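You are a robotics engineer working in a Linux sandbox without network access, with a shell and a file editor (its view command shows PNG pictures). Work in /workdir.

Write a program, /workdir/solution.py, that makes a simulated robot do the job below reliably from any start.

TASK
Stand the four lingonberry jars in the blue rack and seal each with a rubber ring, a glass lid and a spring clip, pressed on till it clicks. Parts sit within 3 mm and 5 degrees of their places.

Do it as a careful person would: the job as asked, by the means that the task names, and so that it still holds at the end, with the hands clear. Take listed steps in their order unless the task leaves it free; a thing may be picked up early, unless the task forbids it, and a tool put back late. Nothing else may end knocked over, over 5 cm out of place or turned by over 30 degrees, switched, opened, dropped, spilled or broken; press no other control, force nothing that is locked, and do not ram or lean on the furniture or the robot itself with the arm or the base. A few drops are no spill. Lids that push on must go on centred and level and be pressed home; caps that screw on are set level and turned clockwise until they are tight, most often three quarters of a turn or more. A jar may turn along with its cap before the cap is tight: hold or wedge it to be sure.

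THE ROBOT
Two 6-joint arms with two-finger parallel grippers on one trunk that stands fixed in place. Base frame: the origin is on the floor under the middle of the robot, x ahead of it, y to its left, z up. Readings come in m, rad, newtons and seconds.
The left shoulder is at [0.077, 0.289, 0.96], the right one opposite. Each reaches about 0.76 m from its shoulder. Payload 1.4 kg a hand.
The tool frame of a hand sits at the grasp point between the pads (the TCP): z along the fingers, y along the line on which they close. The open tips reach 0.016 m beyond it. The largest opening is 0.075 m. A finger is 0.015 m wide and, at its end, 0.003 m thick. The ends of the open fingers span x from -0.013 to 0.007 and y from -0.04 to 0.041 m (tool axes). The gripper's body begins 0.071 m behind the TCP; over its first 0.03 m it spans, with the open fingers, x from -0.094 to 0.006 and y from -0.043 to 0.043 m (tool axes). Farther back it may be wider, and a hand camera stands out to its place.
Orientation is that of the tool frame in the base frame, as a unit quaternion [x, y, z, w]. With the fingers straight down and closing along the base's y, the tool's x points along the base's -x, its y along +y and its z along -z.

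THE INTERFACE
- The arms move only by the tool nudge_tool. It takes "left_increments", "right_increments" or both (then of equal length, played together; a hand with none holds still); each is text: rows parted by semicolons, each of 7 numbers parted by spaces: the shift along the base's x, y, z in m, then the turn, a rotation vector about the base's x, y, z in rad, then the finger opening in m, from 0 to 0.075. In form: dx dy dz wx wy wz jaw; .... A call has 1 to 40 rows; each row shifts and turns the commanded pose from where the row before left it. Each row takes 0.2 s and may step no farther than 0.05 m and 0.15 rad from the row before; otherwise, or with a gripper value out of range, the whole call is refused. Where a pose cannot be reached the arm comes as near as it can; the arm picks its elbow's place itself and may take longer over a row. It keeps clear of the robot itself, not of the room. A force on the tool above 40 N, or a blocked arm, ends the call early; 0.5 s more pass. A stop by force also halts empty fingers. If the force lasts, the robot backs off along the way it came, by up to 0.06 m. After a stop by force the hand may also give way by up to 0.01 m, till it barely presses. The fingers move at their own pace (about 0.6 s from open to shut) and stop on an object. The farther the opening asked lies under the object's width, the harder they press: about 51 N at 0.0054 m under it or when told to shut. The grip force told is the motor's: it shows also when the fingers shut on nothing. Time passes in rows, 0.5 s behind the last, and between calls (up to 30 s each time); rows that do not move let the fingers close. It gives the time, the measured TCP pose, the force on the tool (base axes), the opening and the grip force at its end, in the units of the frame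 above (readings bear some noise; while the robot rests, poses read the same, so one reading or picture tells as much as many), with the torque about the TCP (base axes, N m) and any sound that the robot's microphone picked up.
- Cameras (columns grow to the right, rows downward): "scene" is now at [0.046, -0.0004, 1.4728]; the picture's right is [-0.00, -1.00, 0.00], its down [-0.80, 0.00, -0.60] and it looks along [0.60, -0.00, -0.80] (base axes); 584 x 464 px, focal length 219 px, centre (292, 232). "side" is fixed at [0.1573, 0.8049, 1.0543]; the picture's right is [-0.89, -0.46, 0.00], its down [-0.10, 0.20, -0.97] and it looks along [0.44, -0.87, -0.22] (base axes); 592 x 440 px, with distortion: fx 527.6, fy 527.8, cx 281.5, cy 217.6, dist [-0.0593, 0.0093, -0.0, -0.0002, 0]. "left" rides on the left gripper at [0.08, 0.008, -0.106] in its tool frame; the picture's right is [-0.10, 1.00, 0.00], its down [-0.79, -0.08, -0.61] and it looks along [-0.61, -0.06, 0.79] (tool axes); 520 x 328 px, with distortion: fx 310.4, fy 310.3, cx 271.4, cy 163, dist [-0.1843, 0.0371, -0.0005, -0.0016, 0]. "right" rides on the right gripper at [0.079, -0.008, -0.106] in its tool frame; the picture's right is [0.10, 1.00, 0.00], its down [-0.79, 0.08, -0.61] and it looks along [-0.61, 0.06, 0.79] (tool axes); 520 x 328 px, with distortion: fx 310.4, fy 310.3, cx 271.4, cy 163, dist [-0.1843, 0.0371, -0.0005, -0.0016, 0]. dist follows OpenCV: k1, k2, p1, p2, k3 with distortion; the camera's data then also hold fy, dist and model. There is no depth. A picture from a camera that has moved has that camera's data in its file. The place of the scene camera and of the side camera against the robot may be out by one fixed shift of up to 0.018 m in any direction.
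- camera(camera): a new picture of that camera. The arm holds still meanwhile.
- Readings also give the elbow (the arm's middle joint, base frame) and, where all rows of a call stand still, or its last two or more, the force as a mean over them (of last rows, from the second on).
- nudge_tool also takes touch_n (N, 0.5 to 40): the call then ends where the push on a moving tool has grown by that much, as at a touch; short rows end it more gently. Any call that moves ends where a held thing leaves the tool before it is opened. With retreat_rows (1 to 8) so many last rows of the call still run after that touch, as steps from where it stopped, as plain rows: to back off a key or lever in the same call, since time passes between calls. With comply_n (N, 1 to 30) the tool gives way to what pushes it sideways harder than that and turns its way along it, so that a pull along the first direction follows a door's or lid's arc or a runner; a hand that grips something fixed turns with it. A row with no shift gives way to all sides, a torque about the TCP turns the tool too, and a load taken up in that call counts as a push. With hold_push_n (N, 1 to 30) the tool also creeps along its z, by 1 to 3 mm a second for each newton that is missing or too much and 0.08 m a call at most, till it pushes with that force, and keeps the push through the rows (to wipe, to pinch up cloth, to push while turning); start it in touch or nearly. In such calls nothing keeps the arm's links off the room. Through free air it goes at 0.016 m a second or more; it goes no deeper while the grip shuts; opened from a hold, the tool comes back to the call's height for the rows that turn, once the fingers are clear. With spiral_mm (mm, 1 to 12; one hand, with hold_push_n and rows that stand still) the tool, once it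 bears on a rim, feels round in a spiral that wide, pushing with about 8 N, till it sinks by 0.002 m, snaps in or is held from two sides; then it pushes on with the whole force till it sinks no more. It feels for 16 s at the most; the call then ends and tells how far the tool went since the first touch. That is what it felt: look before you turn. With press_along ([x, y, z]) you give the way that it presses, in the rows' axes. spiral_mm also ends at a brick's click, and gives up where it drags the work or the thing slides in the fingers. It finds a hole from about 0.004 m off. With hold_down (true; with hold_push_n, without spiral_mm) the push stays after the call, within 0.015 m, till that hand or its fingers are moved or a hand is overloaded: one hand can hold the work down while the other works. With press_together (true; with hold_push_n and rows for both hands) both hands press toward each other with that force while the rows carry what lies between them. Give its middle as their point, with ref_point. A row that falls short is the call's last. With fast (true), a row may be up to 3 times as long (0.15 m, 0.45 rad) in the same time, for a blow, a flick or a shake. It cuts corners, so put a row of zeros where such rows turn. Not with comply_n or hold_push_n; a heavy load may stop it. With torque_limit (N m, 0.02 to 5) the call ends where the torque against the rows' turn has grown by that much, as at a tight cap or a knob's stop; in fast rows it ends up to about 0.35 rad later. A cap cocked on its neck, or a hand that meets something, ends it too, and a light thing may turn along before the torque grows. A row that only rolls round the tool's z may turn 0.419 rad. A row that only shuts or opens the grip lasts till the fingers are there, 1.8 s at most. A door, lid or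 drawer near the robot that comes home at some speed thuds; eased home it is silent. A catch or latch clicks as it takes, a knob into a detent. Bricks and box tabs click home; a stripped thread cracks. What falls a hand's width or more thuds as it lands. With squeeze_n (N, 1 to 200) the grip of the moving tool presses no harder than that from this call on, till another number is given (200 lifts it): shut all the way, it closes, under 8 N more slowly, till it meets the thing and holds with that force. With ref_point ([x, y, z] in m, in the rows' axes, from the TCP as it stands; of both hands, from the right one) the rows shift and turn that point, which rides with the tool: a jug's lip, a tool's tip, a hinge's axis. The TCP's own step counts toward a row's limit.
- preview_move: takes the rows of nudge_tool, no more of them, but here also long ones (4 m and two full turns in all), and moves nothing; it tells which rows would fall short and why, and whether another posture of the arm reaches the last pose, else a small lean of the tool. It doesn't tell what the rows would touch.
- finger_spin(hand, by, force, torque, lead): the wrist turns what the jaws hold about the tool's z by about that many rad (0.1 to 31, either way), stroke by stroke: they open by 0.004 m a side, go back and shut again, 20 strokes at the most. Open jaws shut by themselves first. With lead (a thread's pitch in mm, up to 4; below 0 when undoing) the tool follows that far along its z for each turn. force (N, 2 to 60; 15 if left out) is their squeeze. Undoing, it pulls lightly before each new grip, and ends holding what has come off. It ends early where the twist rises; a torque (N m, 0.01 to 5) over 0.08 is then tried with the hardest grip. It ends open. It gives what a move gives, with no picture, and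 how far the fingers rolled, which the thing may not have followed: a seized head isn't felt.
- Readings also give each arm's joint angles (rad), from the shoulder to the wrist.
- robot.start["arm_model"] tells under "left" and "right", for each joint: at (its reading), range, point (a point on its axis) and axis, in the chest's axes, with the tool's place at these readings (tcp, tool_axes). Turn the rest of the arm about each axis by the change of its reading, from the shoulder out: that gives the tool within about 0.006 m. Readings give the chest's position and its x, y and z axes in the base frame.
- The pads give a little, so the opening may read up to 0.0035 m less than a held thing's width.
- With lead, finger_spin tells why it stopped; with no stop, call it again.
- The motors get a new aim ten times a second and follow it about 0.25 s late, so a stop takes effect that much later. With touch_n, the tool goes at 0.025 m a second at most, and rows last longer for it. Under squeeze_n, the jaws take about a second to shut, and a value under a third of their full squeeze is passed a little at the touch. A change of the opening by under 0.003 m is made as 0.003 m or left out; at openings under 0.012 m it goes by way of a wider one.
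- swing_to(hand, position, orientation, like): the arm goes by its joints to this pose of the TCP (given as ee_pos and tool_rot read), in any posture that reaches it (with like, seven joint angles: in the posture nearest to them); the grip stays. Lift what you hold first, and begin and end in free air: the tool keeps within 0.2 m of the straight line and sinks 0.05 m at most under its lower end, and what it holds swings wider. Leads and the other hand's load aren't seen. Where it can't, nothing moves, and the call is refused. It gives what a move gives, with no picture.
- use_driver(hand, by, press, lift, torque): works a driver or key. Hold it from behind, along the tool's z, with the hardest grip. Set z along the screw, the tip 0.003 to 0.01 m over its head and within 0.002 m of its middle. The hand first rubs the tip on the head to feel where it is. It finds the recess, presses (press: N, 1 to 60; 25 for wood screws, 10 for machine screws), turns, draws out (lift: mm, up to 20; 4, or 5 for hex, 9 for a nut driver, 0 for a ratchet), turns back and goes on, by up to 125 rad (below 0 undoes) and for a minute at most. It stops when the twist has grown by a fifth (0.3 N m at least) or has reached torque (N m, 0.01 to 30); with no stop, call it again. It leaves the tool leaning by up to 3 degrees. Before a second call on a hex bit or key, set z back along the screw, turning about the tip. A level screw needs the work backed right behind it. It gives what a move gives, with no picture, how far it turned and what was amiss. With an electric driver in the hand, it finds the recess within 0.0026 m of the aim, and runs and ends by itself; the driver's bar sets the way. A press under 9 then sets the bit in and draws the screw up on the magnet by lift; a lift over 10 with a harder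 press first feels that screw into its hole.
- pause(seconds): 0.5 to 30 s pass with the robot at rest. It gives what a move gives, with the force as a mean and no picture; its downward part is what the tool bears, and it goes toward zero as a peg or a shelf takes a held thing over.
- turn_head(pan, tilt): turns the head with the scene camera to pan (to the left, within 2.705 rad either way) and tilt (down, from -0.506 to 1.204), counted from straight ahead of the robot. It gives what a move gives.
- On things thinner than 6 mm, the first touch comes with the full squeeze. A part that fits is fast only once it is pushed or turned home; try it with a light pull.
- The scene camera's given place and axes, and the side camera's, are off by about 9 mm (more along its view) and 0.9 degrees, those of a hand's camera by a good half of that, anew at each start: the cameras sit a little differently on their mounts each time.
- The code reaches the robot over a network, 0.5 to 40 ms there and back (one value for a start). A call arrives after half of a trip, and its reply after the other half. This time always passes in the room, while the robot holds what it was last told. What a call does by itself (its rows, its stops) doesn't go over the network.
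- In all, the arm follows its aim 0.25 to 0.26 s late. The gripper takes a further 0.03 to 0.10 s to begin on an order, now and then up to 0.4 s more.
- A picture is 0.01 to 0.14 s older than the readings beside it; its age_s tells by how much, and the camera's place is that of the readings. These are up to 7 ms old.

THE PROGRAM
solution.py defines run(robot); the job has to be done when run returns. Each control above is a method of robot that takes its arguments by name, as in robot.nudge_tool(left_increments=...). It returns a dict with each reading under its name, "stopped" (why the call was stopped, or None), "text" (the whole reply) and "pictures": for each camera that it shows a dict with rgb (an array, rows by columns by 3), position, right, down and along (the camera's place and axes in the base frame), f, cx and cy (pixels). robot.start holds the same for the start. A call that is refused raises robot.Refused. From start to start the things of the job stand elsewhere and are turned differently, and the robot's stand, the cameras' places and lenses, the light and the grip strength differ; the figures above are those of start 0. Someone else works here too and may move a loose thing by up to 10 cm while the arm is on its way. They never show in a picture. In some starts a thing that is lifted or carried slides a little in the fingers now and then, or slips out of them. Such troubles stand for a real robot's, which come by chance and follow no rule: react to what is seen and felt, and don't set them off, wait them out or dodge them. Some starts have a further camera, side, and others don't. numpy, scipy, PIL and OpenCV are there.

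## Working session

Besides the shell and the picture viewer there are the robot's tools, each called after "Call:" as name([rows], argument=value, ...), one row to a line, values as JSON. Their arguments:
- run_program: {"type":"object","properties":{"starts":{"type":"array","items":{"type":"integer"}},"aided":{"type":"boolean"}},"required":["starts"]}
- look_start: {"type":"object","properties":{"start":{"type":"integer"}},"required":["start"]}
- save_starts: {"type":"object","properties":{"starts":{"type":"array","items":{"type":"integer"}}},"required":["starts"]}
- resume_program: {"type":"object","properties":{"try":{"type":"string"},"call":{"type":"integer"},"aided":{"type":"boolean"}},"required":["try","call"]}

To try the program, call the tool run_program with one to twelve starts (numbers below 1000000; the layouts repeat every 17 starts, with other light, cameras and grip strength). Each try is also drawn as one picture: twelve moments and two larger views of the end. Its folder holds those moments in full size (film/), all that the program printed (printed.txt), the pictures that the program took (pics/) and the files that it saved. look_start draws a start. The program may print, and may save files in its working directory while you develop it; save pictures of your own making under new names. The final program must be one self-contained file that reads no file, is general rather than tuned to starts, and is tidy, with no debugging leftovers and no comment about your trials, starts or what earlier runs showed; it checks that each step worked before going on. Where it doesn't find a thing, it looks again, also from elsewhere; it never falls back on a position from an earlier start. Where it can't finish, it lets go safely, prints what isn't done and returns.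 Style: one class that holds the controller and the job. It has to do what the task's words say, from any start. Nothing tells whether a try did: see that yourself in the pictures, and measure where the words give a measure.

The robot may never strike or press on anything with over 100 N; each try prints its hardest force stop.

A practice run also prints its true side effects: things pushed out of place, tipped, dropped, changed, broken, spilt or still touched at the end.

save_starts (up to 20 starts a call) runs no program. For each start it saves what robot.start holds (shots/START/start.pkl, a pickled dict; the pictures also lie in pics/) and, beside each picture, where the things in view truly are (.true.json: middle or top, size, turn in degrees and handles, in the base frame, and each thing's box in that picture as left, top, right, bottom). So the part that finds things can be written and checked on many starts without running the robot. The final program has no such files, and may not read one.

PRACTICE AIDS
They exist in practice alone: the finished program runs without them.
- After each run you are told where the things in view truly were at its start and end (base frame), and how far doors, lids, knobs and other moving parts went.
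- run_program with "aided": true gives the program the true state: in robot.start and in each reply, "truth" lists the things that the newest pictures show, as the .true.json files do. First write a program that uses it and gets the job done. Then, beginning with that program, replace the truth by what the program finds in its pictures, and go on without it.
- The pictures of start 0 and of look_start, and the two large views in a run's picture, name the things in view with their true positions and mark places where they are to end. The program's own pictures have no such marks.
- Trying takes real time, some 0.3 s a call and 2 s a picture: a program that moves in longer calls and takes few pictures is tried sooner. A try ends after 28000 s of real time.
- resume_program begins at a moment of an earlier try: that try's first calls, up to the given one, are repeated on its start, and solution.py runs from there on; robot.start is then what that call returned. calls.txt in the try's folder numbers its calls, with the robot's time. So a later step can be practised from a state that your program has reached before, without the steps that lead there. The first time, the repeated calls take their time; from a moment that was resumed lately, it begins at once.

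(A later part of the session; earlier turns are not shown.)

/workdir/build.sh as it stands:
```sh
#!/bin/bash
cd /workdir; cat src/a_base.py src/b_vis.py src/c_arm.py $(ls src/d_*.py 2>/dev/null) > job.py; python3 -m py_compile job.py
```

```bash
cd /workdir && cat src/d_zput.py src/d_zzjob.py wrap.py ds.py sv.py t5.py
```

```text
    # ------------------------------------------------------------ putting a part in its place

    def aim_at_well(self, arm, well, yaw):
        """Looks at the well from near the pose that puts the load there. Gives the seat as seen from there, or None."""
        kind = arm.load.thing.kind
        seat = self.seat(well, kind)
        position, frame = self.put_pose(arm, seat, yaw)
        if kind == "jar":
            rims = np.vstack([self.seat(each, kind) + circle(8, RIM_OUTER, 0.01) for each in self.wells + [well] if not each.stack])
            view = self.look_near(arm, position + UP * 0.03, hand_frame(yaw, min(angle_between(-UP, frame[:, 2]), 10 * DEG)), rims)
            self.see_load(arm, view)
            rack = self.sight_rack(arm, view)
            if rack:
                self.move_rack(rack.position, rack.frame)
            return rack and rack.position + rack.frame @ well.place + UP * (PARTS["jar"].seat - PLATE)
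        view = self.look_near(arm, position, frame, flat(seat) + cylinder(0.029, 0.805, 0.825))
        self.see_load(arm, view)
        jar = self.sight_jar(arm, view, well)
        return jar and jar.position + UP * (PARTS[kind].seat - PARTS["jar"].seat)

    def put(self, arm, well):
        """Sets the load on its seat, lets go, and gives the hand's last pose there."""
        thing = arm.load.thing
        kind, hover = thing.kind, PARTS[thing.kind].hover
        for _ in range(3):
            self.make_way(arm)
            yaw = self.put_yaw(arm, self.seat(well, kind), self.obstacles(*well.stack))
            seat = self.aim_at_well(arm, well, yaw)
            if seat is not None:
                break
            self.find_rack_again()
        else:
            raise RuntimeError(f"the place for the {kind} can't be seen")
        position, frame = self.put_pose(arm, seat, yaw)
        self.check(arm, self.travel(arm, *self.raised(arm, (position, frame), position[2] + hover + 0.015)))
        self.steady(arm, position + UP * hover, frame, 0.002)
        self.see_load(arm, self.picture(arm))
        position, frame = self.put_pose(arm, seat, yaw)
        if kind == "ring":
            over_neck = max(NECK_TOP - PARTS[kind].seat + seat[2] - min(tips_height(position, frame), seat[2]), 0)
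            self.steady(arm, position + UP * (over_neck + 0.002), frame, 0.0007)
        else:
            self.steady(arm, position + UP * (hover - 0.008), frame)
            self.check(arm, self.glide(arm, position - UP * (0.01 if kind == "jar" else 0.004), step=0.004, settle=False))
        thing.clicked = kind == "clip" and self.press(arm)
        thing.position, thing.frame = seat, levelled(self.pose(arm)[1] @ arm.load.frame)
        self.let_go(arm, PARTS[kind].approach)
        return position, frame

    def press(self, arm):
        """Pushes straight down, harder and harder, until the clip clicks."""
        self.heard = ""
        for force in range(6, 46, 4):
            q = self.joints(arm)
            goal, shake = q + arm.bias - force * pad_moves(arm.side, q)[:, 2] / STIFFNESS, dither(arm.side, q)
            if not self.send(arm, [goal + shake, goal - shake, goal]) or "snap" in self.heard:
                break
        self.send(arm, [self.joints(arm) + arm.bias])
        arm.aim = self.pose(arm)
        return "snap" in self.heard

    def let_go(self, arm, opening):
        """Opens the hand and draws it back."""
        arm.load = None
        self.grip(arm, opening)
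        arm.aim, arm.bias = self.pose(arm), arm.free_bias
        back = unit(UP - arm.aim[1][:, 2])
        self.slide(arm, self.raised(arm, (arm.aim[0] + back * 0.03, arm.aim[1]), 0)[0] - arm.aim[0], 0.012)
        arm.jaw = OPEN

    def put_back(self, arm):
        """Sets the load down where it came from."""
        thing = arm.load.thing
        place = flat(middle_of(thing)) + UP * (TABLE if is_lying(thing) else thing.position[2])
        position, frame = self.put_pose(arm, place, self.put_yaw(arm, place, self.obstacles(thing, *self.beneath(thing))))
        self.check(arm, self.travel(arm, *self.raised(arm, (position, frame), position[2] + 0.04)))
        self.steady(arm, position + UP * 0.025, frame, 0.003)
        self.glide(arm, position - UP * 0.006, step=0.004, settle=False)
        thing.position, thing.frame = place, levelled(self.pose(arm)[1] @ arm.load.frame)
        self.let_go(arm, PARTS[thing.kind].approach)

    def centre_ring(self, well, ring):
        """A ring that has come down on the jar's neck drops round it when it is pinched together with the flange."""
        place = self.seat(well, "ring")
        arm, position, frame = self.pinch_pose(self.arms, place, -0.007, unit(flat(ring.frame[:, 2])), self.obstacles(ring, *well.stack))
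        self.make_way(arm)
        jar = self.sight_jar(arm, self.look_near(arm, position, frame, points_of(ring)), well)
        if jar:
            position = position + flat(jar.position - place)
        self.reach_in(arm, position, frame, OPEN)
        self.grip(arm, 0, 10)
        self.let_go(arm, OPEN)
        return arm, (position, frame)

    # ------------------------------------------------------------ the job

    def examine(self, arm, view, well, thing):
        """Finds how a part lies on its well. Gives "seated", "crooked" or "missing"."""
        return "seated"

    def inspect(self, arm, pose, well, thing):
        """Checks a part that was just set down, and centres a crooked ring. Tells whether it sits right."""
        for pinches in range(5):
            state = self.examine(arm, self.look_near(arm, *pose, points_of(thing)), well, thing)
            if state != "crooked" or thing.kind != "ring" or pinches == 4:
                break
            arm, pose = self.centre_ring(well, thing)
        if state == "missing":
            self.forget(thing)
        return state == "seated"

    def recover(self, arm):
        """Frees the hand after a move that went wrong."""
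        if self.holds(arm):
            try:
                return self.put_back(arm)
            except RuntimeError as trouble:
                self.report(trouble)
        self.let_go(arm, max(arm.jaw, PARTS[arm.load.thing.kind].approach) if arm.load else arm.jaw)

    def fit_one(self, move):
        try:
            self.make_way(move.arm)
            if is_stuck(move.thing):
                return self.loosen(move)
            self.take(move)
            if self.inspect(move.arm, self.put(move.arm, move.well), move.well, move.thing):
                move.thing.well = move.well
                move.well.stack.append(move.thing)
        except RuntimeError as trouble:
            self.report(trouble)
            self.recover(move.arm)

    def report(self, text):
        print(text)

    def prepare(self):
        for arm in self.arms:
            self.park(arm)
        if not self.spot_rack():
            return False
        for arm in self.arms:
            self.learn_arm(arm)
            self.survey_side(arm, 0)
        return True

    def fit_all(self, level, kind):
        """Gives each well that is ready for it a part of this kind."""
        searches = [(1,), (0, 1, 2), (2, 1, 0)]
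        for _ in range(30):
            wells = [well for well in self.wells if len(well.stack) == level]
            if not wells:
                return
            if len(searches) == 3 and len(self.loose(kind)) < len(wells):
                self.search(kind, len(wells), searches.pop(0))
            move = self.next_move(kind, wells)
            if move:
                self.fit_one(move)
            elif searches:
                for thing in self.loose(kind):
                    thing.missed = True
                self.search(kind, len(wells), searches.pop(0))
            else:
                return

    def work(self):
        for level, kind in enumerate(PARTS):
            self.fit_all(level, kind)
        for arm in self.arms:
            self.park(arm)
"""development wrapper: logs calls, views and truth"""
import pickle, time, os, traceback, numpy as np, job
from job import *
cv2.setNumThreads(1)
np.set_printoptions(precision=4,suppress=True,linewidth=190)
class Rec:
    def __init__(s,robot): s._r=robot; s.start=robot.start; s.Refused=robot.Refused; s.n=0; s.note(robot.start)
    def note(s,r):
        if r.get('truth'): s.now=r['truth']
    def __getattr__(s,name):
        if name=='now': return []
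        f=getattr(s._r,name)
        def g(**k):
            r=f(**k); s.n+=1; s.note(r); return r
        return g
KIND={'lingonberry jar':'jar','rubber ring':'ring','glass lid':'lid','spring clip':'clip','preserving rack':'rack'}
STATE=('arms','rack','things','wells','pucks','rack_sightings')
def mm(v): return '('+' '.join(f'{x*1e3:.1f}' for x in v)+')'
def tl(f): return f'{angle_between(UP,f[:,2])/DEG:.1f}'
def centre(t):
    c=np.array(t['centre'],float)
    if KIND.get(t['name'])=='clip': y=t['yaw']*DEG; c[:2]-=.0063*np.array([-np.sin(y),np.cos(y)])
    return c
class Dev(Preserver):
    def __init__(s,robot,ck=None):
        s.out=open('out.txt','w'); s.views=[]; s.tag=''; s.t0=time.time(); s.step=0
        if ck is None: super().__init__(Rec(robot))
        else:
            d=pickle.load(open(ck,'rb')); d['step']-=1; s.robot=Rec(robot); s.reading=robot.start; s.heard=''; s.robot.n=d.pop('n'); s.step=d.pop('step'); s.__dict__.update(d)
    def say(s,*a): print(f"[{s.robot.n} {s.reading['time_s']:.0f}s]",*a,file=s.out,flush=True)
    def report(s,t): s.say('TROUBLE',t)
    def ck(s): 
        os.makedirs('ck',exist_ok=True); d={k:v for k,v in vars(s).items() if k not in('out','views','tag','t0','robot','reading','heard')}; d['n']=s.robot.n; pickle.dump(d,open(f'ck/{s.robot.n}.pkl','wb'))
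    def picture(s,arm):
        v=super().picture(arm); v.arm=arm.name; v.tag=s.tag; v.truth=s.robot.now; v.call=s.robot.n
        w=changed(v,rgb=v.rgb.astype(np.uint8),mount=arm.mount,step=s.step,snap=pickle.dumps(dict(load=arm.load,rack=s.rack,wells=s.wells,things=s.things,well=getattr(s,'cur',None))))
        s.views.append(w); return v
    def send(s,arm,*a,**k):
        ok=super().send(arm,*a,**k)
        odd=[l for l in s.reading['text'].split('\n') if not l.startswith(('left_','right_','time','chest','head','left joints','right joints','truth'))]
        if odd: s.say('  !',arm.name,[o[:110] for o in odd])
        return ok
    def true(s,kind,p):
        T=[t for t in s.robot.now if KIND.get(t['name'])==kind]
        return min(T,key=lambda t:np.linalg.norm(centre(t)-p)) if T else None
    def fit_all(s,level,kind): s.tag='search'; super().fit_all(level,kind)
    def next_move(s,kind,wells):
        s.step+=1; s.ck(); t=time.process_time(); m=super().next_move(kind,wells); s.say(f'=== step {s.step} {kind} known {len(s.loose(kind))} plan {time.process_time()-t:.1f}s',m and f'{m.arm.name} {m.thing.position.round(3)} tilt {tl(m.thing.frame)} cost {m.cost:.1f} lean {m.lean/DEG:.0f} yaw {m.yaw/DEG:.0f} side {m.side}')
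        if m: s.cur=m.well
        s.tag='take'
        if s.step>s.limit: raise KeyboardInterrupt
        return m
    def sight_again(s,arm,view,thing,r):
        ok=super().sight_again(arm,view,thing,r); t=s.true(thing.kind,thing.position); s.say(' seen' if ok else ' NOT SEEN',thing.position.round(4),'tilt',tl(thing.frame),f'score {thing.score:.2f}',t and (t['centre'],t['tilt'])); return ok
    def reach_in(s,arm,p,f,*a):
        super().reach_in(arm,p,f,*a); s.say(' in err',mm(s.pose(arm)[0]-p)); s.tag='held'
    def pinch_lightly(s,arm):
        super().pinch_lightly(arm); s.say(' pinch',arm.jaw,s.reading[arm.name+'_grasp_force'])
    def see_load(s,arm,view,*a):
        p=arm.load.position.copy(); f=super().see_load(arm,view,*a); l=arm.load
        s.say(' load',mm(l.position),'d',mm(f.position-p),f'pitch {np.arctan2(-f.frame[0,2],-f.frame[2,2])/DEG:.1f} roll {f.frame[1,2]/DEG:.1f} score {f.score:.2f} w {s.opening(arm):.4f}'); return f
    def sight_jar(s,arm,view,well):
        f=super().sight_jar(arm,view,well); s.say(' jar',f and (mm(f.position-s.seat(well,'jar')),round(float(f.score),2))); return f
    def sight_rack(s,arm,view,*a):
        f=super().sight_rack(arm,view,*a); s.say(' rack',f and (mm(f.position-s.rack.position),round(float(f.fit),2),f.seen)); return f
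    def put(s,arm,well): s.tag='put'; return super().put(arm,well)
    def let_go(s,arm,o):
        if arm.load: s.say(' let go: off aim',mm(s.pose(arm)[0]-arm.aim[0]),'load off seat',mm(s.pose(arm)[0]+s.pose(arm)[1]@arm.load.position-arm.load.thing.position))
        super().let_go(arm,o); s.tag='inspect'
    def press(s,arm):
        z=s.pose(arm)[0].copy(); n=s.robot.n; e=z-arm.aim[0]; r=super().press(arm); s.say(' press',r,'steps',s.robot.n-n-1,'before',mm(e),'moved',mm(s.pose(arm)[0]-z)); return r
    def centre_ring(s,*a): s.say(' PINCH'); s.tag='pinch'; return super().centre_ring(*a)
    def examine(s,arm,view,well,thing):
        r=super().examine(arm,view,well,thing); t=s.true(thing.kind,thing.position); j=s.true('jar',s.seat(well,'jar')+UP*.03)
        s.say(' EXAMINE',thing.kind,r,'truth',t and (t['centre'][2],t['tilt'],j and mm((centre(t)-centre(j))[:2])))
        if s.cheat and t and thing.kind=='ring' and t['tilt']>2:
            thing.frame=tilt_to(unit(UP+.18*unit(flat(centre(t)-centre(j))))); return 'crooked'
        return r
    def save(s):
        pickle.dump(dict(views=s.views,arms=s.arms,rack=s.rack,things=s.things,sightings=s.rack_sightings),open('views.pkl','wb')); s.say('real',round(time.time()-s.t0))
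def develop(robot,ck=None,limit=40,cheat=False):
    b=Dev(robot,ck); b.limit=limit; b.cheat=cheat
    try:
        if ck or b.prepare(): b.work()
    except KeyboardInterrupt: b.say('LIMIT')
    except Exception: b.say(traceback.format_exc())
    finally: b.say('stacks',[len(w.stack) for w in b.wells]); b.save()
import sys,glob; sys.path.insert(0,'/workdir')
from wrap import *
from mont import mont
def load(run):
    d=pickle.load(open(glob.glob(f'/workdir/runs/{run}/views.pkl')[0],'rb'))
    for v in d['views']: v.rgb=v.rgb.astype(np.float32)
    return d
def img(v,s=1,crop=None,sets=(),text=''):
    im=cv2.resize(v.rgb[...,::-1].astype(np.uint8),None,fx=s,fy=s,interpolation=cv2.INTER_CUBIC if s>1 else cv2.INTER_AREA)
    for uv,col in sets:
        for p in uv:
            if np.all(np.abs(p)<3000): cv2.circle(im,(int(round((p[0]+.5)*s-.5)),int(round((p[1]+.5)*s-.5))),1 if s>=3 else 0,col,-1)
    if crop is not None:
        x0,y0,x1,y1=[int(c*s) for c in crop]; im=cv2.copyMakeBorder(im,2000,2000,2000,2000,0)[y0+2000:y1+2000,x0+2000:x1+2000].copy()
    if text: cv2.putText(im,text,(3,12),0,.42,(0,0,0),3); cv2.putText(im,text,(3,12),0,.42,(0,255,255),1)
    return im
RUNS=['031_start2','031_start5']+[f'033_start{s}' for s in(4,7,9,13,14,16)]
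def world(d):
    """truth -> model world, by the rack"""
    t=[t for v in d['views'] for t in v.truth if 'rack' in t['name']][0]
    y=turn_between(np.eye(3),d['rack'].frame)[2]-t['yaw']*DEG; y=(y+np.pi/4)%(np.pi/2)-np.pi/4; R=turn(UP*y)
    return lambda c: R@(np.array(c)-flat(t['centre']))+flat(d['rack'].position)
def closeups(kind):
    for r in RUNS:
        d=load(r); W=world(d)
        for v in d['views']:
            if isinstance(v.tag,dict) and KIND[v.tag['name']]==kind: yield r,v,v.tag,W(v.tag['centre'])
def box(v,c,half):
    u=project(v,c); return (u[0]-half,u[1]-half,u[0]+half,u[1]+half)
def rect(v,o,ex,ey,half=.05,s=8):
    a=np.arange(-half*1000*s,half*1000*s)/s/1000; P=o+a[None,:,None]*ex-a[:,None,None]*ey
    im=cv2.remap(v.rgb,project(v,P).astype(np.float32),None,cv2.INTER_CUBIC); im=np.clip(im/np.percentile(im,97),0,1)**.9*255; im=im[...,::-1].astype(np.uint8).copy(); n=len(a)
    for k in range(-int(half*100),int(half*100)+1):
        u=int(n/2+k*10*s); cv2.line(im,(u,0),(u,8),(0,0,0)); cv2.line(im,(0,u),(8,u),(0,0,0)); cv2.putText(im,str(k*10),(u-8,20),0,.35,(0,0,0)); cv2.putText(im,str(-k*10),(10,u+4),0,.35,(0,0,0))
        for j in range(-int(half*100),int(half*100)+1): cv2.circle(im,(u,int(n/2+j*10*s)),1,(255,255,0),-1)
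    return im
HT={'jar':.0365,'ring':.0015,'lid':.0065,'clip':.0225}
def draw(v,f,s=1.5,half=78,text='',outline=None):
    px,_=template(v,outline or OUTLINE[f.kind],f.position,f.frame)
    return img(v,s,box(v,f.position+f.frame[:,2]*HT[f.kind],half),[(px,(255,255,0))],text)
# sv.py run cols scale call call ... : show the pictures taken at these calls (or ranges a-b)
from ds import *
d=load(sys.argv[1]); want=[tuple(map(int,(a.split('-')*2)[:2])) if '-' in a else (int(a),int(a)) for a in sys.argv[4:]]
mont([img(v,float(sys.argv[3]),text=f'{v.call} {v.tag}') for v in d['views'] if any(a<=v.call<=b for a,b in want)],int(sys.argv[2]))
from ds import *
from multiprocessing import Pool
cv2.setNumThreads(1)
def one(r):
    d=load(r); W=world(d); T={}; out=[r]
    for v in d['views']:
        for t in v.truth:
            if t['name'] in KIND and 'rack' not in t['name']: T[tuple(t['centre'])]=t
    b=Preserver.__new__(Preserver); b.things=[]; b.pucks=[]; b.rack=d['rack']; b.arms=d['arms']; b.wells=[Record(place=p,stack=[],failures=0) for p in well_places()]
    for a in b.arms: a.parked=False
    t0=time.time()
    for v in d['views']:
        if v.tag=='survey': b.notice(v)
    out.append(f'{time.time()-t0:.0f}s')
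    for k in PARTS:
        L=[]
        for th in b.loose(k):
            m=th.position+th.frame[:,2]*HT[k]; e,t=min([(apart(W(c),m),t) for c,t in T.items() if KIND[t['name']]==k],key=lambda e:e[0])
            L.append(f"{th.score:.2f}/{e*1e3:.0f}mm/{angle_between(UP,th.frame[:,2])/DEG-t['tilt']:.0f}")
        t0=time.time(); m=b.next_move(k,b.wells)
        out.append(f"\n  {k} "+' '.join(L)+(f" | {m.arm.name} c{m.cost:.1f} lean{m.lean/DEG:.0f} {time.time()-t0:.1f}s" if m else ' none'))
    return ' '.join(out)
with Pool(2) as p: print('\n'.join(p.map(one,RUNS)))
```

```bash
cd /workdir && ./build.sh && cat solution.py && sed -i 's/b.pucks=\[\]/b.pegs=[]/; s/failures=0/n=0/' t5.py && timeout 560 python3 t5.py
```

```text
import os; os.environ['OMP_NUM_THREADS']=os.environ['OPENBLAS_NUM_THREADS']='1'
import sys; sys.path.insert(0,'/workdir')
from wrap import *
def run(robot): develop(robot,limit=30,cheat=True)
031_start2 17s 
  jar 0.75/6mm/3 0.74/6mm/1 0.69/10mm/2 0.75/6mm/1 | right c0.7 lean15 0.8s 
  ring 0.98/6mm/2 0.98/3mm/1 0.98/9mm/2 0.98/4mm/1 | left c0.0 lean10 0.9s 
  lid 0.89/3mm/1 0.90/6mm/2 0.90/7mm/15 0.82/9mm/3 | right c3.4 lean40 0.5s 
  clip 0.69/10mm/-2 0.75/14mm/2 0.60/98mm/9 0.72/8mm/2 | left c0.1 lean5 0.5s
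031_start5 15s 
  jar 0.78/9mm/1 0.77/10mm/2 0.55/10mm/7 | right c0.4 lean10 1.0s 
  ring 0.92/3mm/4 0.94/10mm/5 0.91/9mm/3 0.97/8mm/4 | right c0.4 lean10 1.5s 
  lid 0.91/8mm/3 0.90/8mm/1 0.90/7mm/6 0.94/10mm/17 | left c0.5 lean20 0.7s 
  clip 0.69/4mm/3 0.72/14mm/2 0.68/14mm/1 | left c0.0 lean10 0.5s
033_start4 15s 
  jar 0.78/3mm/2 0.70/6mm/4 0.75/15mm/2 0.79/15mm/2 | right c0.4 lean5 0.7s 
  ring 0.98/7mm/2 0.96/8mm/2 0.95/11mm/4 0.98/11mm/2 | left c0.0 lean10 0.8s 
  lid 0.83/5mm/5 0.87/8mm/5 0.81/13mm/5 0.80/12mm/4 | right c1.9 lean30 0.5s 
  clip 0.71/15mm/1 0.78/11mm/3 0.70/185mm/1 0.68/11mm/1 | right c0.0 lean10 0.4s
033_start7 16s 
  jar 0.68/15mm/17 0.71/10mm/2 0.70/4mm/2 0.59/6mm/6 | right c0.4 lean15 1.0s 
  ring 0.97/6mm/2 0.98/8mm/2 0.96/3mm/3 0.97/2mm/2 | right c0.4 lean15 0.9s 
  lid 0.92/11mm/3 0.87/13mm/-2 0.82/11mm/5 0.83/3mm/6 | left c0.5 lean20 0.5s 
  clip 0.70/17mm/2 0.76/11mm/3 0.72/219mm/2 0.76/8mm/1 | left c0.1 lean15 0.4s
033_start9 14s 
  jar 0.75/9mm/2 0.74/8mm/4 0.77/4mm/1 | left c1.5 lean30 0.5s 
  ring 0.94/4mm/2 0.95/8mm/2 0.94/6mm/4 0.94/3mm/1 | left c0.3 lean15 0.9s 
  lid 0.79/8mm/5 0.84/8mm/2 0.80/5mm/5 0.79/4mm/2 | left c0.4 lean15 0.6s 
  clip 0.75/11mm/2 0.75/5mm/1 0.71/155mm/1 0.70/7mm/5 | right c0.0 lean10 0.4s
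033_start13 13s 
  jar 0.74/9mm/1 0.75/4mm/5 0.78/7mm/1 0.69/5mm/1 | right c0.6 lean5 0.5s 
  ring 0.95/7mm/2 0.99/13mm/1 0.94/7mm/3 0.99/3mm/2 | left c0.1 lean15 0.9s 
  lid 0.93/12mm/8 0.96/10mm/12 0.88/1mm/9 0.82/1mm/-2 | right c0.0 lean10 0.4s 
  clip 0.70/5mm/5 0.68/5mm/-2 0.65/142mm/2 0.69/12mm/2 | left c0.2 lean5 0.6s
033_start14 14s 
  jar 0.56/9mm/2 0.73/3mm/4 0.75/11mm/1 0.73/8mm/2 | left c1.0 lean25 0.8s 
  ring 0.97/4mm/1 0.98/4mm/1 0.99/10mm/2 0.98/5mm/1 | left c0.8 lean25 1.0s 
  lid 0.89/6mm/1 0.85/7mm/2 0.87/9mm/3 0.88/11mm/1 | left c1.0 lean25 0.5s 
  clip 0.67/14mm/-2 0.68/13mm/2 0.75/15mm/2 0.71/255mm/10 | left c0.7 lean25 0.6s
033_start16 14s 
  jar 0.82/11mm/4 0.74/5mm/3 0.68/12mm/1 0.81/9mm/3 | left c0.4 lean15 0.7s 
  ring 0.97/5mm/1 0.98/3mm/0 0.96/9mm/3 0.98/3mm/2 | left c0.2 lean15 0.9s 
  lid 0.91/8mm/4 0.84/7mm/4 0.77/18mm/2 0.88/18mm/9 | left c2.1 lean25 0.5s 
  clip 0.61/15mm/2 0.69/13mm/1 0.57/160mm/6 0.74/15mm/3 | left c0.1 lean15 0.5s
```

Call:
run_program(starts=[2], aided=true)

```text
start 2: the program ran to its end; ended at 1584 s after 931 calls; force stops 0; side effects: preserve jar0 on the floor; picture: runs/042_start2/film.png
truly, at the start (base frame, m): preserving rack middle [0.43, 0.096, 0.759], turned -98.0 degrees; lingonberry jar middle [0.557, 0.508, 0.786], turned -81.0 degrees; rubber ring middle [0.553, 0.289, 0.767], turned -93.0 degrees; glass lid middle [0.539, 0.41, 0.756], turned 178.0 degrees; lingonberry jar middle [0.573, -0.301, 0.786], turned -111.0 degrees; rubber ring middle [0.56, -0.1, 0.767], turned -90.0 degrees; glass lid middle [0.619, -0.207, 0.753], turned 161.0 degrees; lingonberry jar middle [0.358, 0.506, 0.786], turned 0.0 degrees; rubber ring middle [0.383, 0.298, 0.767], turned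 -93.0 degrees; glass lid middle [0.479, 0.493, 0.756], turned -93.0 degrees; lingonberry jar middle [0.384, -0.411, 0.768], turned -173.0 degrees; rubber ring middle [0.39, -0.1, 0.767], turned -90.0 degrees; glass lid middle [0.475, -0.3, 0.756], turned -90.0 degrees; spring clip middle [0.474, 0.293, 0.772], turned -93.0 degrees; spring clip middle [0.439, -0.212, 0.772], turned 176.0 degrees; spring clip middle [0.354, 0.42, 0.77], turned -73.0 degrees
truly, at the end (base frame, m): preserving rack middle [0.43, 0.096, 0.759], turned -98.0 degrees; lingonberry jar middle [0.418, 0.214, 0.028], turned -175.0 degrees; rubber ring middle [0.473, 0.039, 0.813], turned -129.0 degrees; glass lid middle [0.54, 0.407, 0.756], turned 174.0 degrees; lingonberry jar middle [0.473, 0.039, 0.784], turned -70.0 degrees; rubber ring middle [0.56, -0.1, 0.767], turned -90.0 degrees; glass lid middle [0.62, -0.207, 0.753], turned 161.0 degrees; lingonberry jar middle [0.367, 0.062, 0.784], turned -104.0 degrees; rubber ring middle [0.397, 0.317, 0.765], turned -79.0 degrees; glass lid middle [0.485, 0.494, 0.756], turned -97.0 degrees; lingonberry jar middle [0.384, -0.411, 0.768], turned -173.0 degrees; rubber ring middle [0.498, 0.177, 0.755], turned -26.0 degrees; glass lid middle [0.475, -0.3, 0.756], turned -90.0 degrees; spring clip middle [0.468, 0.348, 0.766], turned -180.0 degrees; spring clip middle [0.44, -0.212, 0.772], turned 176.0 degrees; spring clip middle [0.353, 0.427, 0.767], turned -86.0 degrees
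```

```bash
cd /workdir && cut -c1-210 runs/042_start2/out.txt | head -150
```

```text
[47 67s] === step 1 jar known 4 plan 0.7s right [ 0.563 -0.299  0.748] tilt 1.7 cost 0.7 lean 20 yaw 0 side 0
[50 75s]  seen [ 0.5624 -0.2985  0.7491] tilt 0.3 score 0.67 ([0.573, -0.301, 0.786], 0)
[52 81s]  in err (2.0 -1.0 4.2)
[56 84s]  load (19.3 -0.1 67.1) d (-1.3 -0.1 1.3) pitch 14.7 roll -0.0 score 0.61 w 0.0572
[59 89s]  load (19.3 -0.2 66.9) d (-0.0 -0.1 -0.3) pitch 14.1 roll 0.0 score 0.53 w 0.0572
[59 89s]  rack ('(0.2 -0.0 -0.0)', 0.73, 296)
[62 94s]  load (19.3 -0.1 67.0) d (-0.0 0.1 0.1) pitch 14.1 roll 0.0 score 0.56 w 0.0572
[66 104s]  let go: off aim (-1.5 1.0 10.3) load off seat (-1.3 1.3 0.3)
[71 109s]  EXAMINE jar seated truth (0.784, 0, '(0.0 0.0)')
[71 109s] === step 2 jar known 3 plan 0.7s right [ 0.375 -0.376  0.768] tilt 90.2 cost 0.3 lean 10 yaw 0 side 0
[74 115s]  NOT SEEN [ 0.3747 -0.3764  0.768 ] tilt 90.2 score 0.68 ([0.384, -0.411, 0.768], 87)
[77 117s] TROUBLE the jar is not where it was
[110 173s] === step 3 jar known 2 plan 0.3s left [0.344 0.511 0.752] tilt 2.5 cost 0.3 lean 10 yaw 37 side 0
[113 180s]  seen [0.3411 0.5137 0.7501] tilt 0.4 score 0.75 ([0.358, 0.506, 0.786], 0)
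[115 185s]  in err (-0.3 0.6 2.0)
[119 189s]  load (14.6 0.5 64.2) d (1.7 0.5 -0.9) pitch 11.2 roll -0.7 score 0.63 w 0.0576
[122 196s]  load (14.6 0.5 63.3) d (0.1 0.0 -0.9) pitch 9.7 roll -0.6 score 0.63 w 0.0576
[122 196s]  rack ('(0.4 -2.8 0.4)', 0.71, 208)
[125 200s]  load (14.5 0.6 62.5) d (-0.1 0.1 -0.7) pitch 8.2 roll -0.3 score 0.64 w 0.0576
[127 205s]  let go: off aim (2.1 -2.2 23.3) load off seat (3.0 -3.4 13.2)
[132 211s]  EXAMINE jar seated truth (0.784, 71, '(0.0 0.0)')
[132 211s] === step 4 jar known 1 plan 0.2s left [0.541 0.508 0.754] tilt 2.4 cost 0.8 lean 20 yaw 8 side 0
[135 217s]  NOT SEEN [0.5411 0.508  0.7539] tilt 2.4 score 0.74 ([0.557, 0.508, 0.786], 0)
[138 220s]  seen [0.549  0.5188 0.7502] tilt 0.3 score 0.71 ([0.557, 0.508, 0.786], 0)
[142 230s]  in err (1.2 1.2 0.4)
[146 233s]  load (23.3 -0.9 61.5) d (-0.2 -0.9 0.3) pitch 20.4 roll 1.4 score 0.50 w 0.0572
[149 240s]  load (23.3 -0.7 61.4) d (-0.0 0.1 -0.1) pitch 19.9 roll 0.4 score 0.38 w 0.0572
[149 240s]  rack ('(-1.2 0.1 0.1)', 0.69, 137)
[153 246s]  load (31.0 0.5 56.7) d (7.7 1.3 -4.7) pitch 29.8 roll -0.2 score 0.42 w 0.0572
[157 257s]  let go: off aim (15.9 -6.6 22.1) load off seat (20.6 -8.5 12.4)
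[159 259s]   ! left ['heard: thud']
[162 263s]  EXAMINE jar seated truth (0.784, 71, '(0.0 0.0)')
[162 263s] === step 5 jar known 0 plan 0.1s None
[181 292s] === step 6 jar known 1 plan 0.4s right [ 0.375 -0.375  0.768] tilt 89.3 cost 2.4 lean 35 yaw 0 side 0
[184 297s]  NOT SEEN [ 0.3753 -0.3753  0.7676] tilt 89.3 score 0.67 ([0.384, -0.411, 0.768], 87)
[187 300s] TROUBLE the jar is not where it was
[189 305s] === step 7 jar known 0 plan 0.1s None
[233 382s] === step 8 jar known 1 plan 0.5s right [ 0.375 -0.376  0.767] tilt 88.0 cost 2.4 lean 35 yaw 0 side 0
[236 388s]  NOT SEEN [ 0.3751 -0.3755  0.7675] tilt 88.0 score 0.63 ([0.384, -0.411, 0.768], 87)
[239 390s] TROUBLE the jar is not where it was
[241 395s] === step 9 jar known 0 plan 0.1s None
[241 395s] === step 10 ring known 4 plan 0.5s left [ 0.375 -0.092  0.758] tilt 2.2 cost 0.0 lean 10 yaw -51 side -1
[245 404s]  seen [ 0.3856 -0.1025  0.7661] tilt 0.0 score 0.89 ([0.39, -0.1, 0.767], 0)
[247 410s]  in err (2.1 0.1 3.8)
[251 414s]  pinch 0.056600000000000004 4.4
[252 416s]   ! left ['stopped in row 4 (left hand): the held thing left the tool; the commanded pose is now the measured one']
[259 424s]  seen [ 0.3931 -0.0988  0.7696] tilt 30.2 score 0.98 ([0.398, -0.094, 0.766], 31)
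[259 424s] === step 11 ring known 4 plan 0.9s left [0.542 0.296 0.759] tilt 1.7 cost 0.4 lean 20 yaw -0 side 1
[262 431s]  seen [0.5406 0.2952 0.766 ] tilt 0.1 score 0.96 ([0.553, 0.289, 0.767], 0)
[264 437s]  in err (1.8 -0.6 1.7)
[268 441s]  pinch 0.057 3.4
[276 451s]  seen [0.5389 0.2878 0.7641] tilt 31.6 score 0.99 ([0.549, 0.279, 0.766], 31)
[276 451s] === step 12 ring known 4 plan 0.8s left [0.539 0.288 0.764] tilt 31.6 cost 0.1 lean 10 yaw -1 side 1
[279 456s]  seen [0.5383 0.2859 0.765 ] tilt 31.0 score 0.98 ([0.549, 0.279, 0.766], 31)
[283 465s]  in err (-2.6 -1.5 2.4)
[287 468s]  load (5.9 -23.4 17.7) d (2.1 0.0 -3.3) pitch 12.3 roll -11.2 score 0.91 w 0.0061
[290 473s]  load (6.3 -23.0 17.0) d (0.3 0.4 -0.8) pitch 12.5 roll -10.9 score 0.90 w 0.0065
[290 473s]  jar ('(2.8 3.3 1.3)', 0.59)
[294 479s]  load (7.4 -21.8 13.7) d (1.2 1.2 -3.3) pitch 12.1 roll -12.3 score 0.72 w 0.0061
[297 486s]  let go: off aim (-0.3 0.7 -2.9) load off seat (-0.3 0.7 14.8)
[302 492s]  EXAMINE ring seated truth (0.819, 14, '(0.0 -6.0)')
[302 492s]  PINCH
[305 497s]  jar ('(4.3 1.3 0.6)', 0.52)
[307 503s]  in err (-2.3 1.0 -2.1)
[313 511s]  EXAMINE ring seated truth (0.813, 0, '(0.0 0.0)')
[313 511s] === step 13 ring known 3 plan 0.6s left [0.368 0.301 0.765] tilt 37.7 cost 0.6 lean 10 yaw 60 side -1
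[316 519s]  seen [0.3718 0.3004 0.7661] tilt 0.1 score 0.92 ([0.383, 0.298, 0.768], 0)
[319 524s]  seen [0.3699 0.302  0.7659] tilt 0.1 score 0.88 ([0.383, 0.298, 0.768], 0)
[322 529s]  seen [0.3697 0.3029 0.7658] tilt 0.2 score 0.90 ([0.383, 0.298, 0.768], 0)
[322 529s] TROUBLE the ring has slipped back onto its seat
[324 531s] === step 14 ring known 3 plan 0.6s left [ 0.393 -0.099  0.77 ] tilt 30.2 cost 0.1 lean 10 yaw -65 side -1
[327 537s]  seen [ 0.3921 -0.0963  0.7666] tilt 30.6 score 0.98 ([0.398, -0.094, 0.766], 31)
[330 545s]  in err (-0.1 0.6 3.4)
[334 548s]  load (4.6 24.9 17.1) d (-1.2 -0.0 -3.9) pitch 11.8 roll 5.9 score 0.92 w 0.0058
[337 552s]  load (5.0 24.9 16.3) d (0.4 -0.0 -0.8) pitch 12.1 roll 5.6 score 0.90 w 0.0058
[337 552s]  jar None
[347 569s]  rack ('(0.8 1.6 0.5)', 0.75, 92)
[351 579s]  load (5.1 24.8 14.8) d (0.1 -0.1 -1.5) pitch 11.9 roll 3.6 score 0.90 w 0.0058
[351 579s]  jar None
[361 595s]  rack ('(0.9 1.7 0.4)', 0.7, 98)
[365 606s]  load (4.7 25.1 15.0) d (-0.4 0.3 0.2) pitch 11.1 roll 1.8 score 0.89 w 0.0058
[365 606s]  jar None
[375 622s]  rack ('(0.9 1.8 0.4)', 0.72, 95)
[375 622s] TROUBLE the place for the ring can't be seen
[376 626s]   ! left ['left hand out of reach, approached as far as the arm can: row 13 (row 13: the arm would meet the other arm; sh']
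[376 626s] TROUBLE the arm was stopped: out of reach
[376 626s]  let go: off aim (0.0 0.0 0.0) load off seat (86.3 280.9 136.8)
[378 628s] === step 15 ring known 3 plan 0.6s right [ 0.392 -0.096  0.767] tilt 30.6 cost 0.7 lean 10 yaw -13 side -1
[382 636s]  NOT SEEN [ 0.3921 -0.0963  0.7666] tilt 30.6 score 0.98 ([0.473, 0.039, 0.813], 0)
[385 639s]  NOT SEEN [ 0.3921 -0.0963  0.7666] tilt 30.6 score 0.98 ([0.473, 0.039, 0.813], 0)
[388 642s] TROUBLE the ring is not where it was
[390 646s] === step 16 ring known 2 plan 0.7s left [0.37  0.303 0.766] tilt 0.2 cost 0.0 lean 10 yaw 1 side -1
[394 655s]  seen [0.3699 0.3018 0.766 ] tilt 0.1 score 0.91 ([0.383, 0.298, 0.768], 0)
[396 660s]  in err (1.0 -0.8 2.1)
[400 665s]  pinch 0.0568 2.9
[401 667s]   ! left ['stopped in row 5 (left hand): the held thing left the tool; the commanded pose is now the measured one']
[408 675s]  seen [0.3692 0.3005 0.7661] tilt 0.1 score 0.80 ([0.381, 0.297, 0.769], 6)
[408 675s] === step 17 ring known 2 plan 0.6s left [0.369 0.3   0.766] tilt 0.1 cost 0.0 lean 10 yaw 0 side -1
[411 680s]  seen [0.3699 0.3014 0.766 ] tilt 0.1 score 0.71 ([0.381, 0.297, 0.769], 6)
[413 685s]  in err (0.8 0.1 4.1)
[415 688s]  pinch 0.0568 1.1
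[423 697s]  seen [0.3654 0.3092 0.7645] tilt 31.0 score 0.99 ([0.378, 0.305, 0.766], 32)
[423 697s] === step 18 ring known 2 plan 0.7s left [0.365 0.309 0.764] tilt 31.0 cost 0.0 lean 10 yaw 17 side -1
[426 702s]  seen [0.3658 0.3084 0.7643] tilt 30.0 score 0.98 ([0.378, 0.305, 0.766], 32)
[428 708s]  in err (-3.1 0.3 2.5)
[432 711s]  load (4.4 23.9 18.8) d (1.4 0.0 -2.2) pitch 9.6 roll 12.7 score 0.92 w 0.0068
[435 717s]  load (4.8 23.8 17.9) d (0.4 -0.1 -0.9) pitch 10.3 roll 12.2 score 0.89 w 0.0068
[435 717s]  jar None
[445 733s]  rack ('(0.4 1.7 0.3)', 0.67, 98)
[449 744s]  load (4.8 23.9 17.4) d (-0.0 0.1 -0.4) pitch 10.0 roll 12.4 score 0.88 w 0.0068
[449 744s]  jar None
[459 760s]  rack ('(0.6 1.7 0.5)', 0.67, 96)
[463 770s]  load (4.5 24.0 17.8) d (-0.3 0.1 0.3) pitch 9.9 roll 11.8 score 0.88 w 0.0068
[463 770s]  jar None
[473 786s]  rack ('(0.6 1.5 0.4)', 0.7, 93)
[473 786s] TROUBLE the place for the ring can't be seen
[476 794s]  let go: off aim (2.5 -1.4 14.0) load off seat (2.8 -1.3 8.0)
[478 796s] === step 19 ring known 2 plan 0.6s left [0.365 0.309 0.764] tilt 0.0 cost 0.2 lean 10 yaw -28 side -1
[482 805s]  seen [0.369  0.3086 0.7661] tilt 25.6 score 0.98 ([0.382, 0.304, 0.767], 25)
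[484 810s]  in err (1.8 1.2 1.5)
[490 818s]  pinch 0.056400000000000006 0.9
[498 827s]  seen [0.3691 0.3105 0.7657] tilt 31.5 score 0.98 ([0.382, 0.306, 0.767], 31)
[498 827s] === step 20 ring known 2 plan 0.6s left [0.369 0.31  0.766] tilt 31.5 cost 0.0 lean 10 yaw 2 side -1
[501 832s]  seen [0.3696 0.3104 0.7641] tilt 30.0 score 0.97 ([0.382, 0.306, 0.767], 31)
[504 840s]  in err (1.8 -0.2 2.2)
[508 843s]  load (5.1 23.9 18.7) d (-2.4 -1.2 -0.5) pitch 12.4 roll 13.5 score 0.91 w 0.0065
[511 849s]  load (5.3 23.8 18.1) d (0.2 -0.1 -0.6) pitch 12.7 roll 13.3 score 0.89 w 0.0065
[511 849s]  jar None
[521 865s]  rack ('(1.1 0.4 0.3)', 0.68, 92)
[525 876s]  load (4.9 23.9 18.2) d (-0.4 0.1 0.1) pitch 12.4 roll 12.4 score 0.89 w 0.0065
[525 876s]  jar None
[535 892s]  rack ('(0.6 1.9 0.4)', 0.66, 98)
[539 903s]  load (5.5 23.7 16.6) d (0.6 -0.2 -1.6) pitch 12.4 roll 12.9 score 0.87 w 0.0065
[539 903s]  jar None
[549 918s]  rack ('(0.4 1.7 0.4)', 0.69, 94)
[549 918s] TROUBLE the place for the ring can't be seen
[552 927s]  let go: off aim (2.2 0.6 17.2) load off seat (2.5 0.7 11.4)
[554 929s] === step 21 ring known 2 plan 0.7s left [0.369 0.311 0.764] tilt 0.0 cost 0.3 lean 10 yaw 47 side -1
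[558 938s]  seen [0.3722 0.3133 0.7638] tilt 29.4 score 0.96 ([0.386, 0.311, 0.765], 30)
[561 944s]  in err (-1.4 0.1 0.0)
[567 951s]  pinch 0.056400000000000006 3.0
[575 961s]  seen [0.3777 0.3115 0.763 ] tilt 28.6 score 0.97 ([0.391, 0.308, 0.765], 29)
[575 961s] === step 22 ring known 2 plan 0.7s left [0.378 0.311 0.763] tilt 28.6 cost 0.4 lean 10 yaw -43 side -1
[578 967s]  seen [0.3774 0.3136 0.7628] tilt 29.3 score 0.98 ([0.391, 0.308, 0.765], 29)
[580 972s]  in err (1.2 0.5 2.6)
[584 975s]  load (3.6 24.3 17.6) d (-1.2 0.4 -2.7) pitch 11.0 roll 9.0 score 0.92 w 0.0065
[587 981s]  load (4.2 24.1 16.6) d (0.6 -0.1 -1.0) pitch 11.6 roll 9.2 score 0.89 w 0.0065
[587 981s]  jar None
[597 997s]  rack ('(0.7 1.7 0.4)', 0.68, 94)
[601 1008s]  load (3.9 24.3 16.4) d (-0.3 0.2 -0.2) pitch 11.5 roll 7.8 score 0.89 w 0.0061
```

View /workdir/runs/042_start2/film.png

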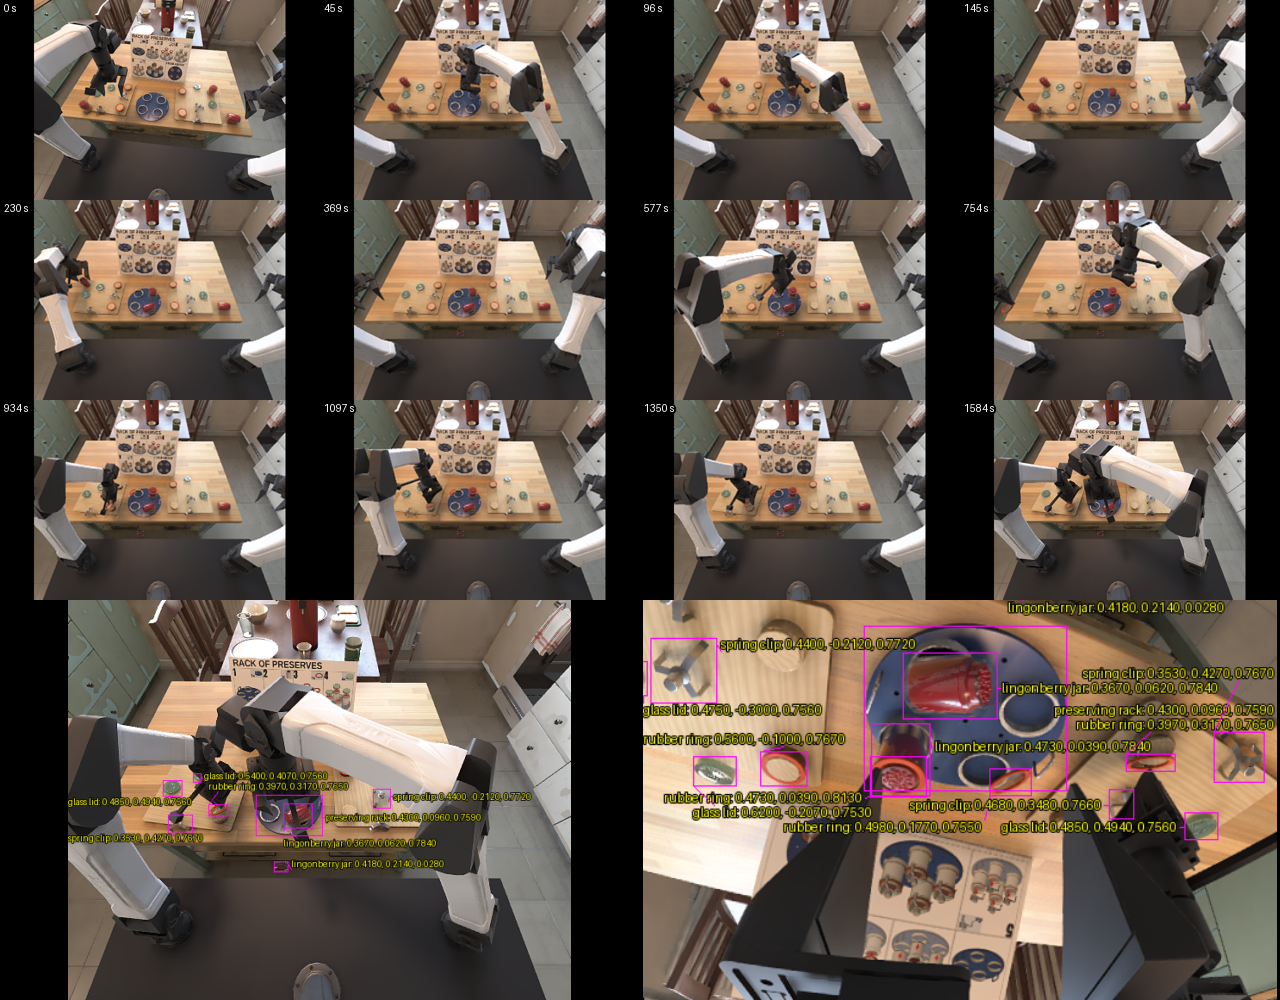

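```bash
cd /workdir && python3 sv.py 042_start2 3 0.85 113-162 74
```

```text
(no output)
```

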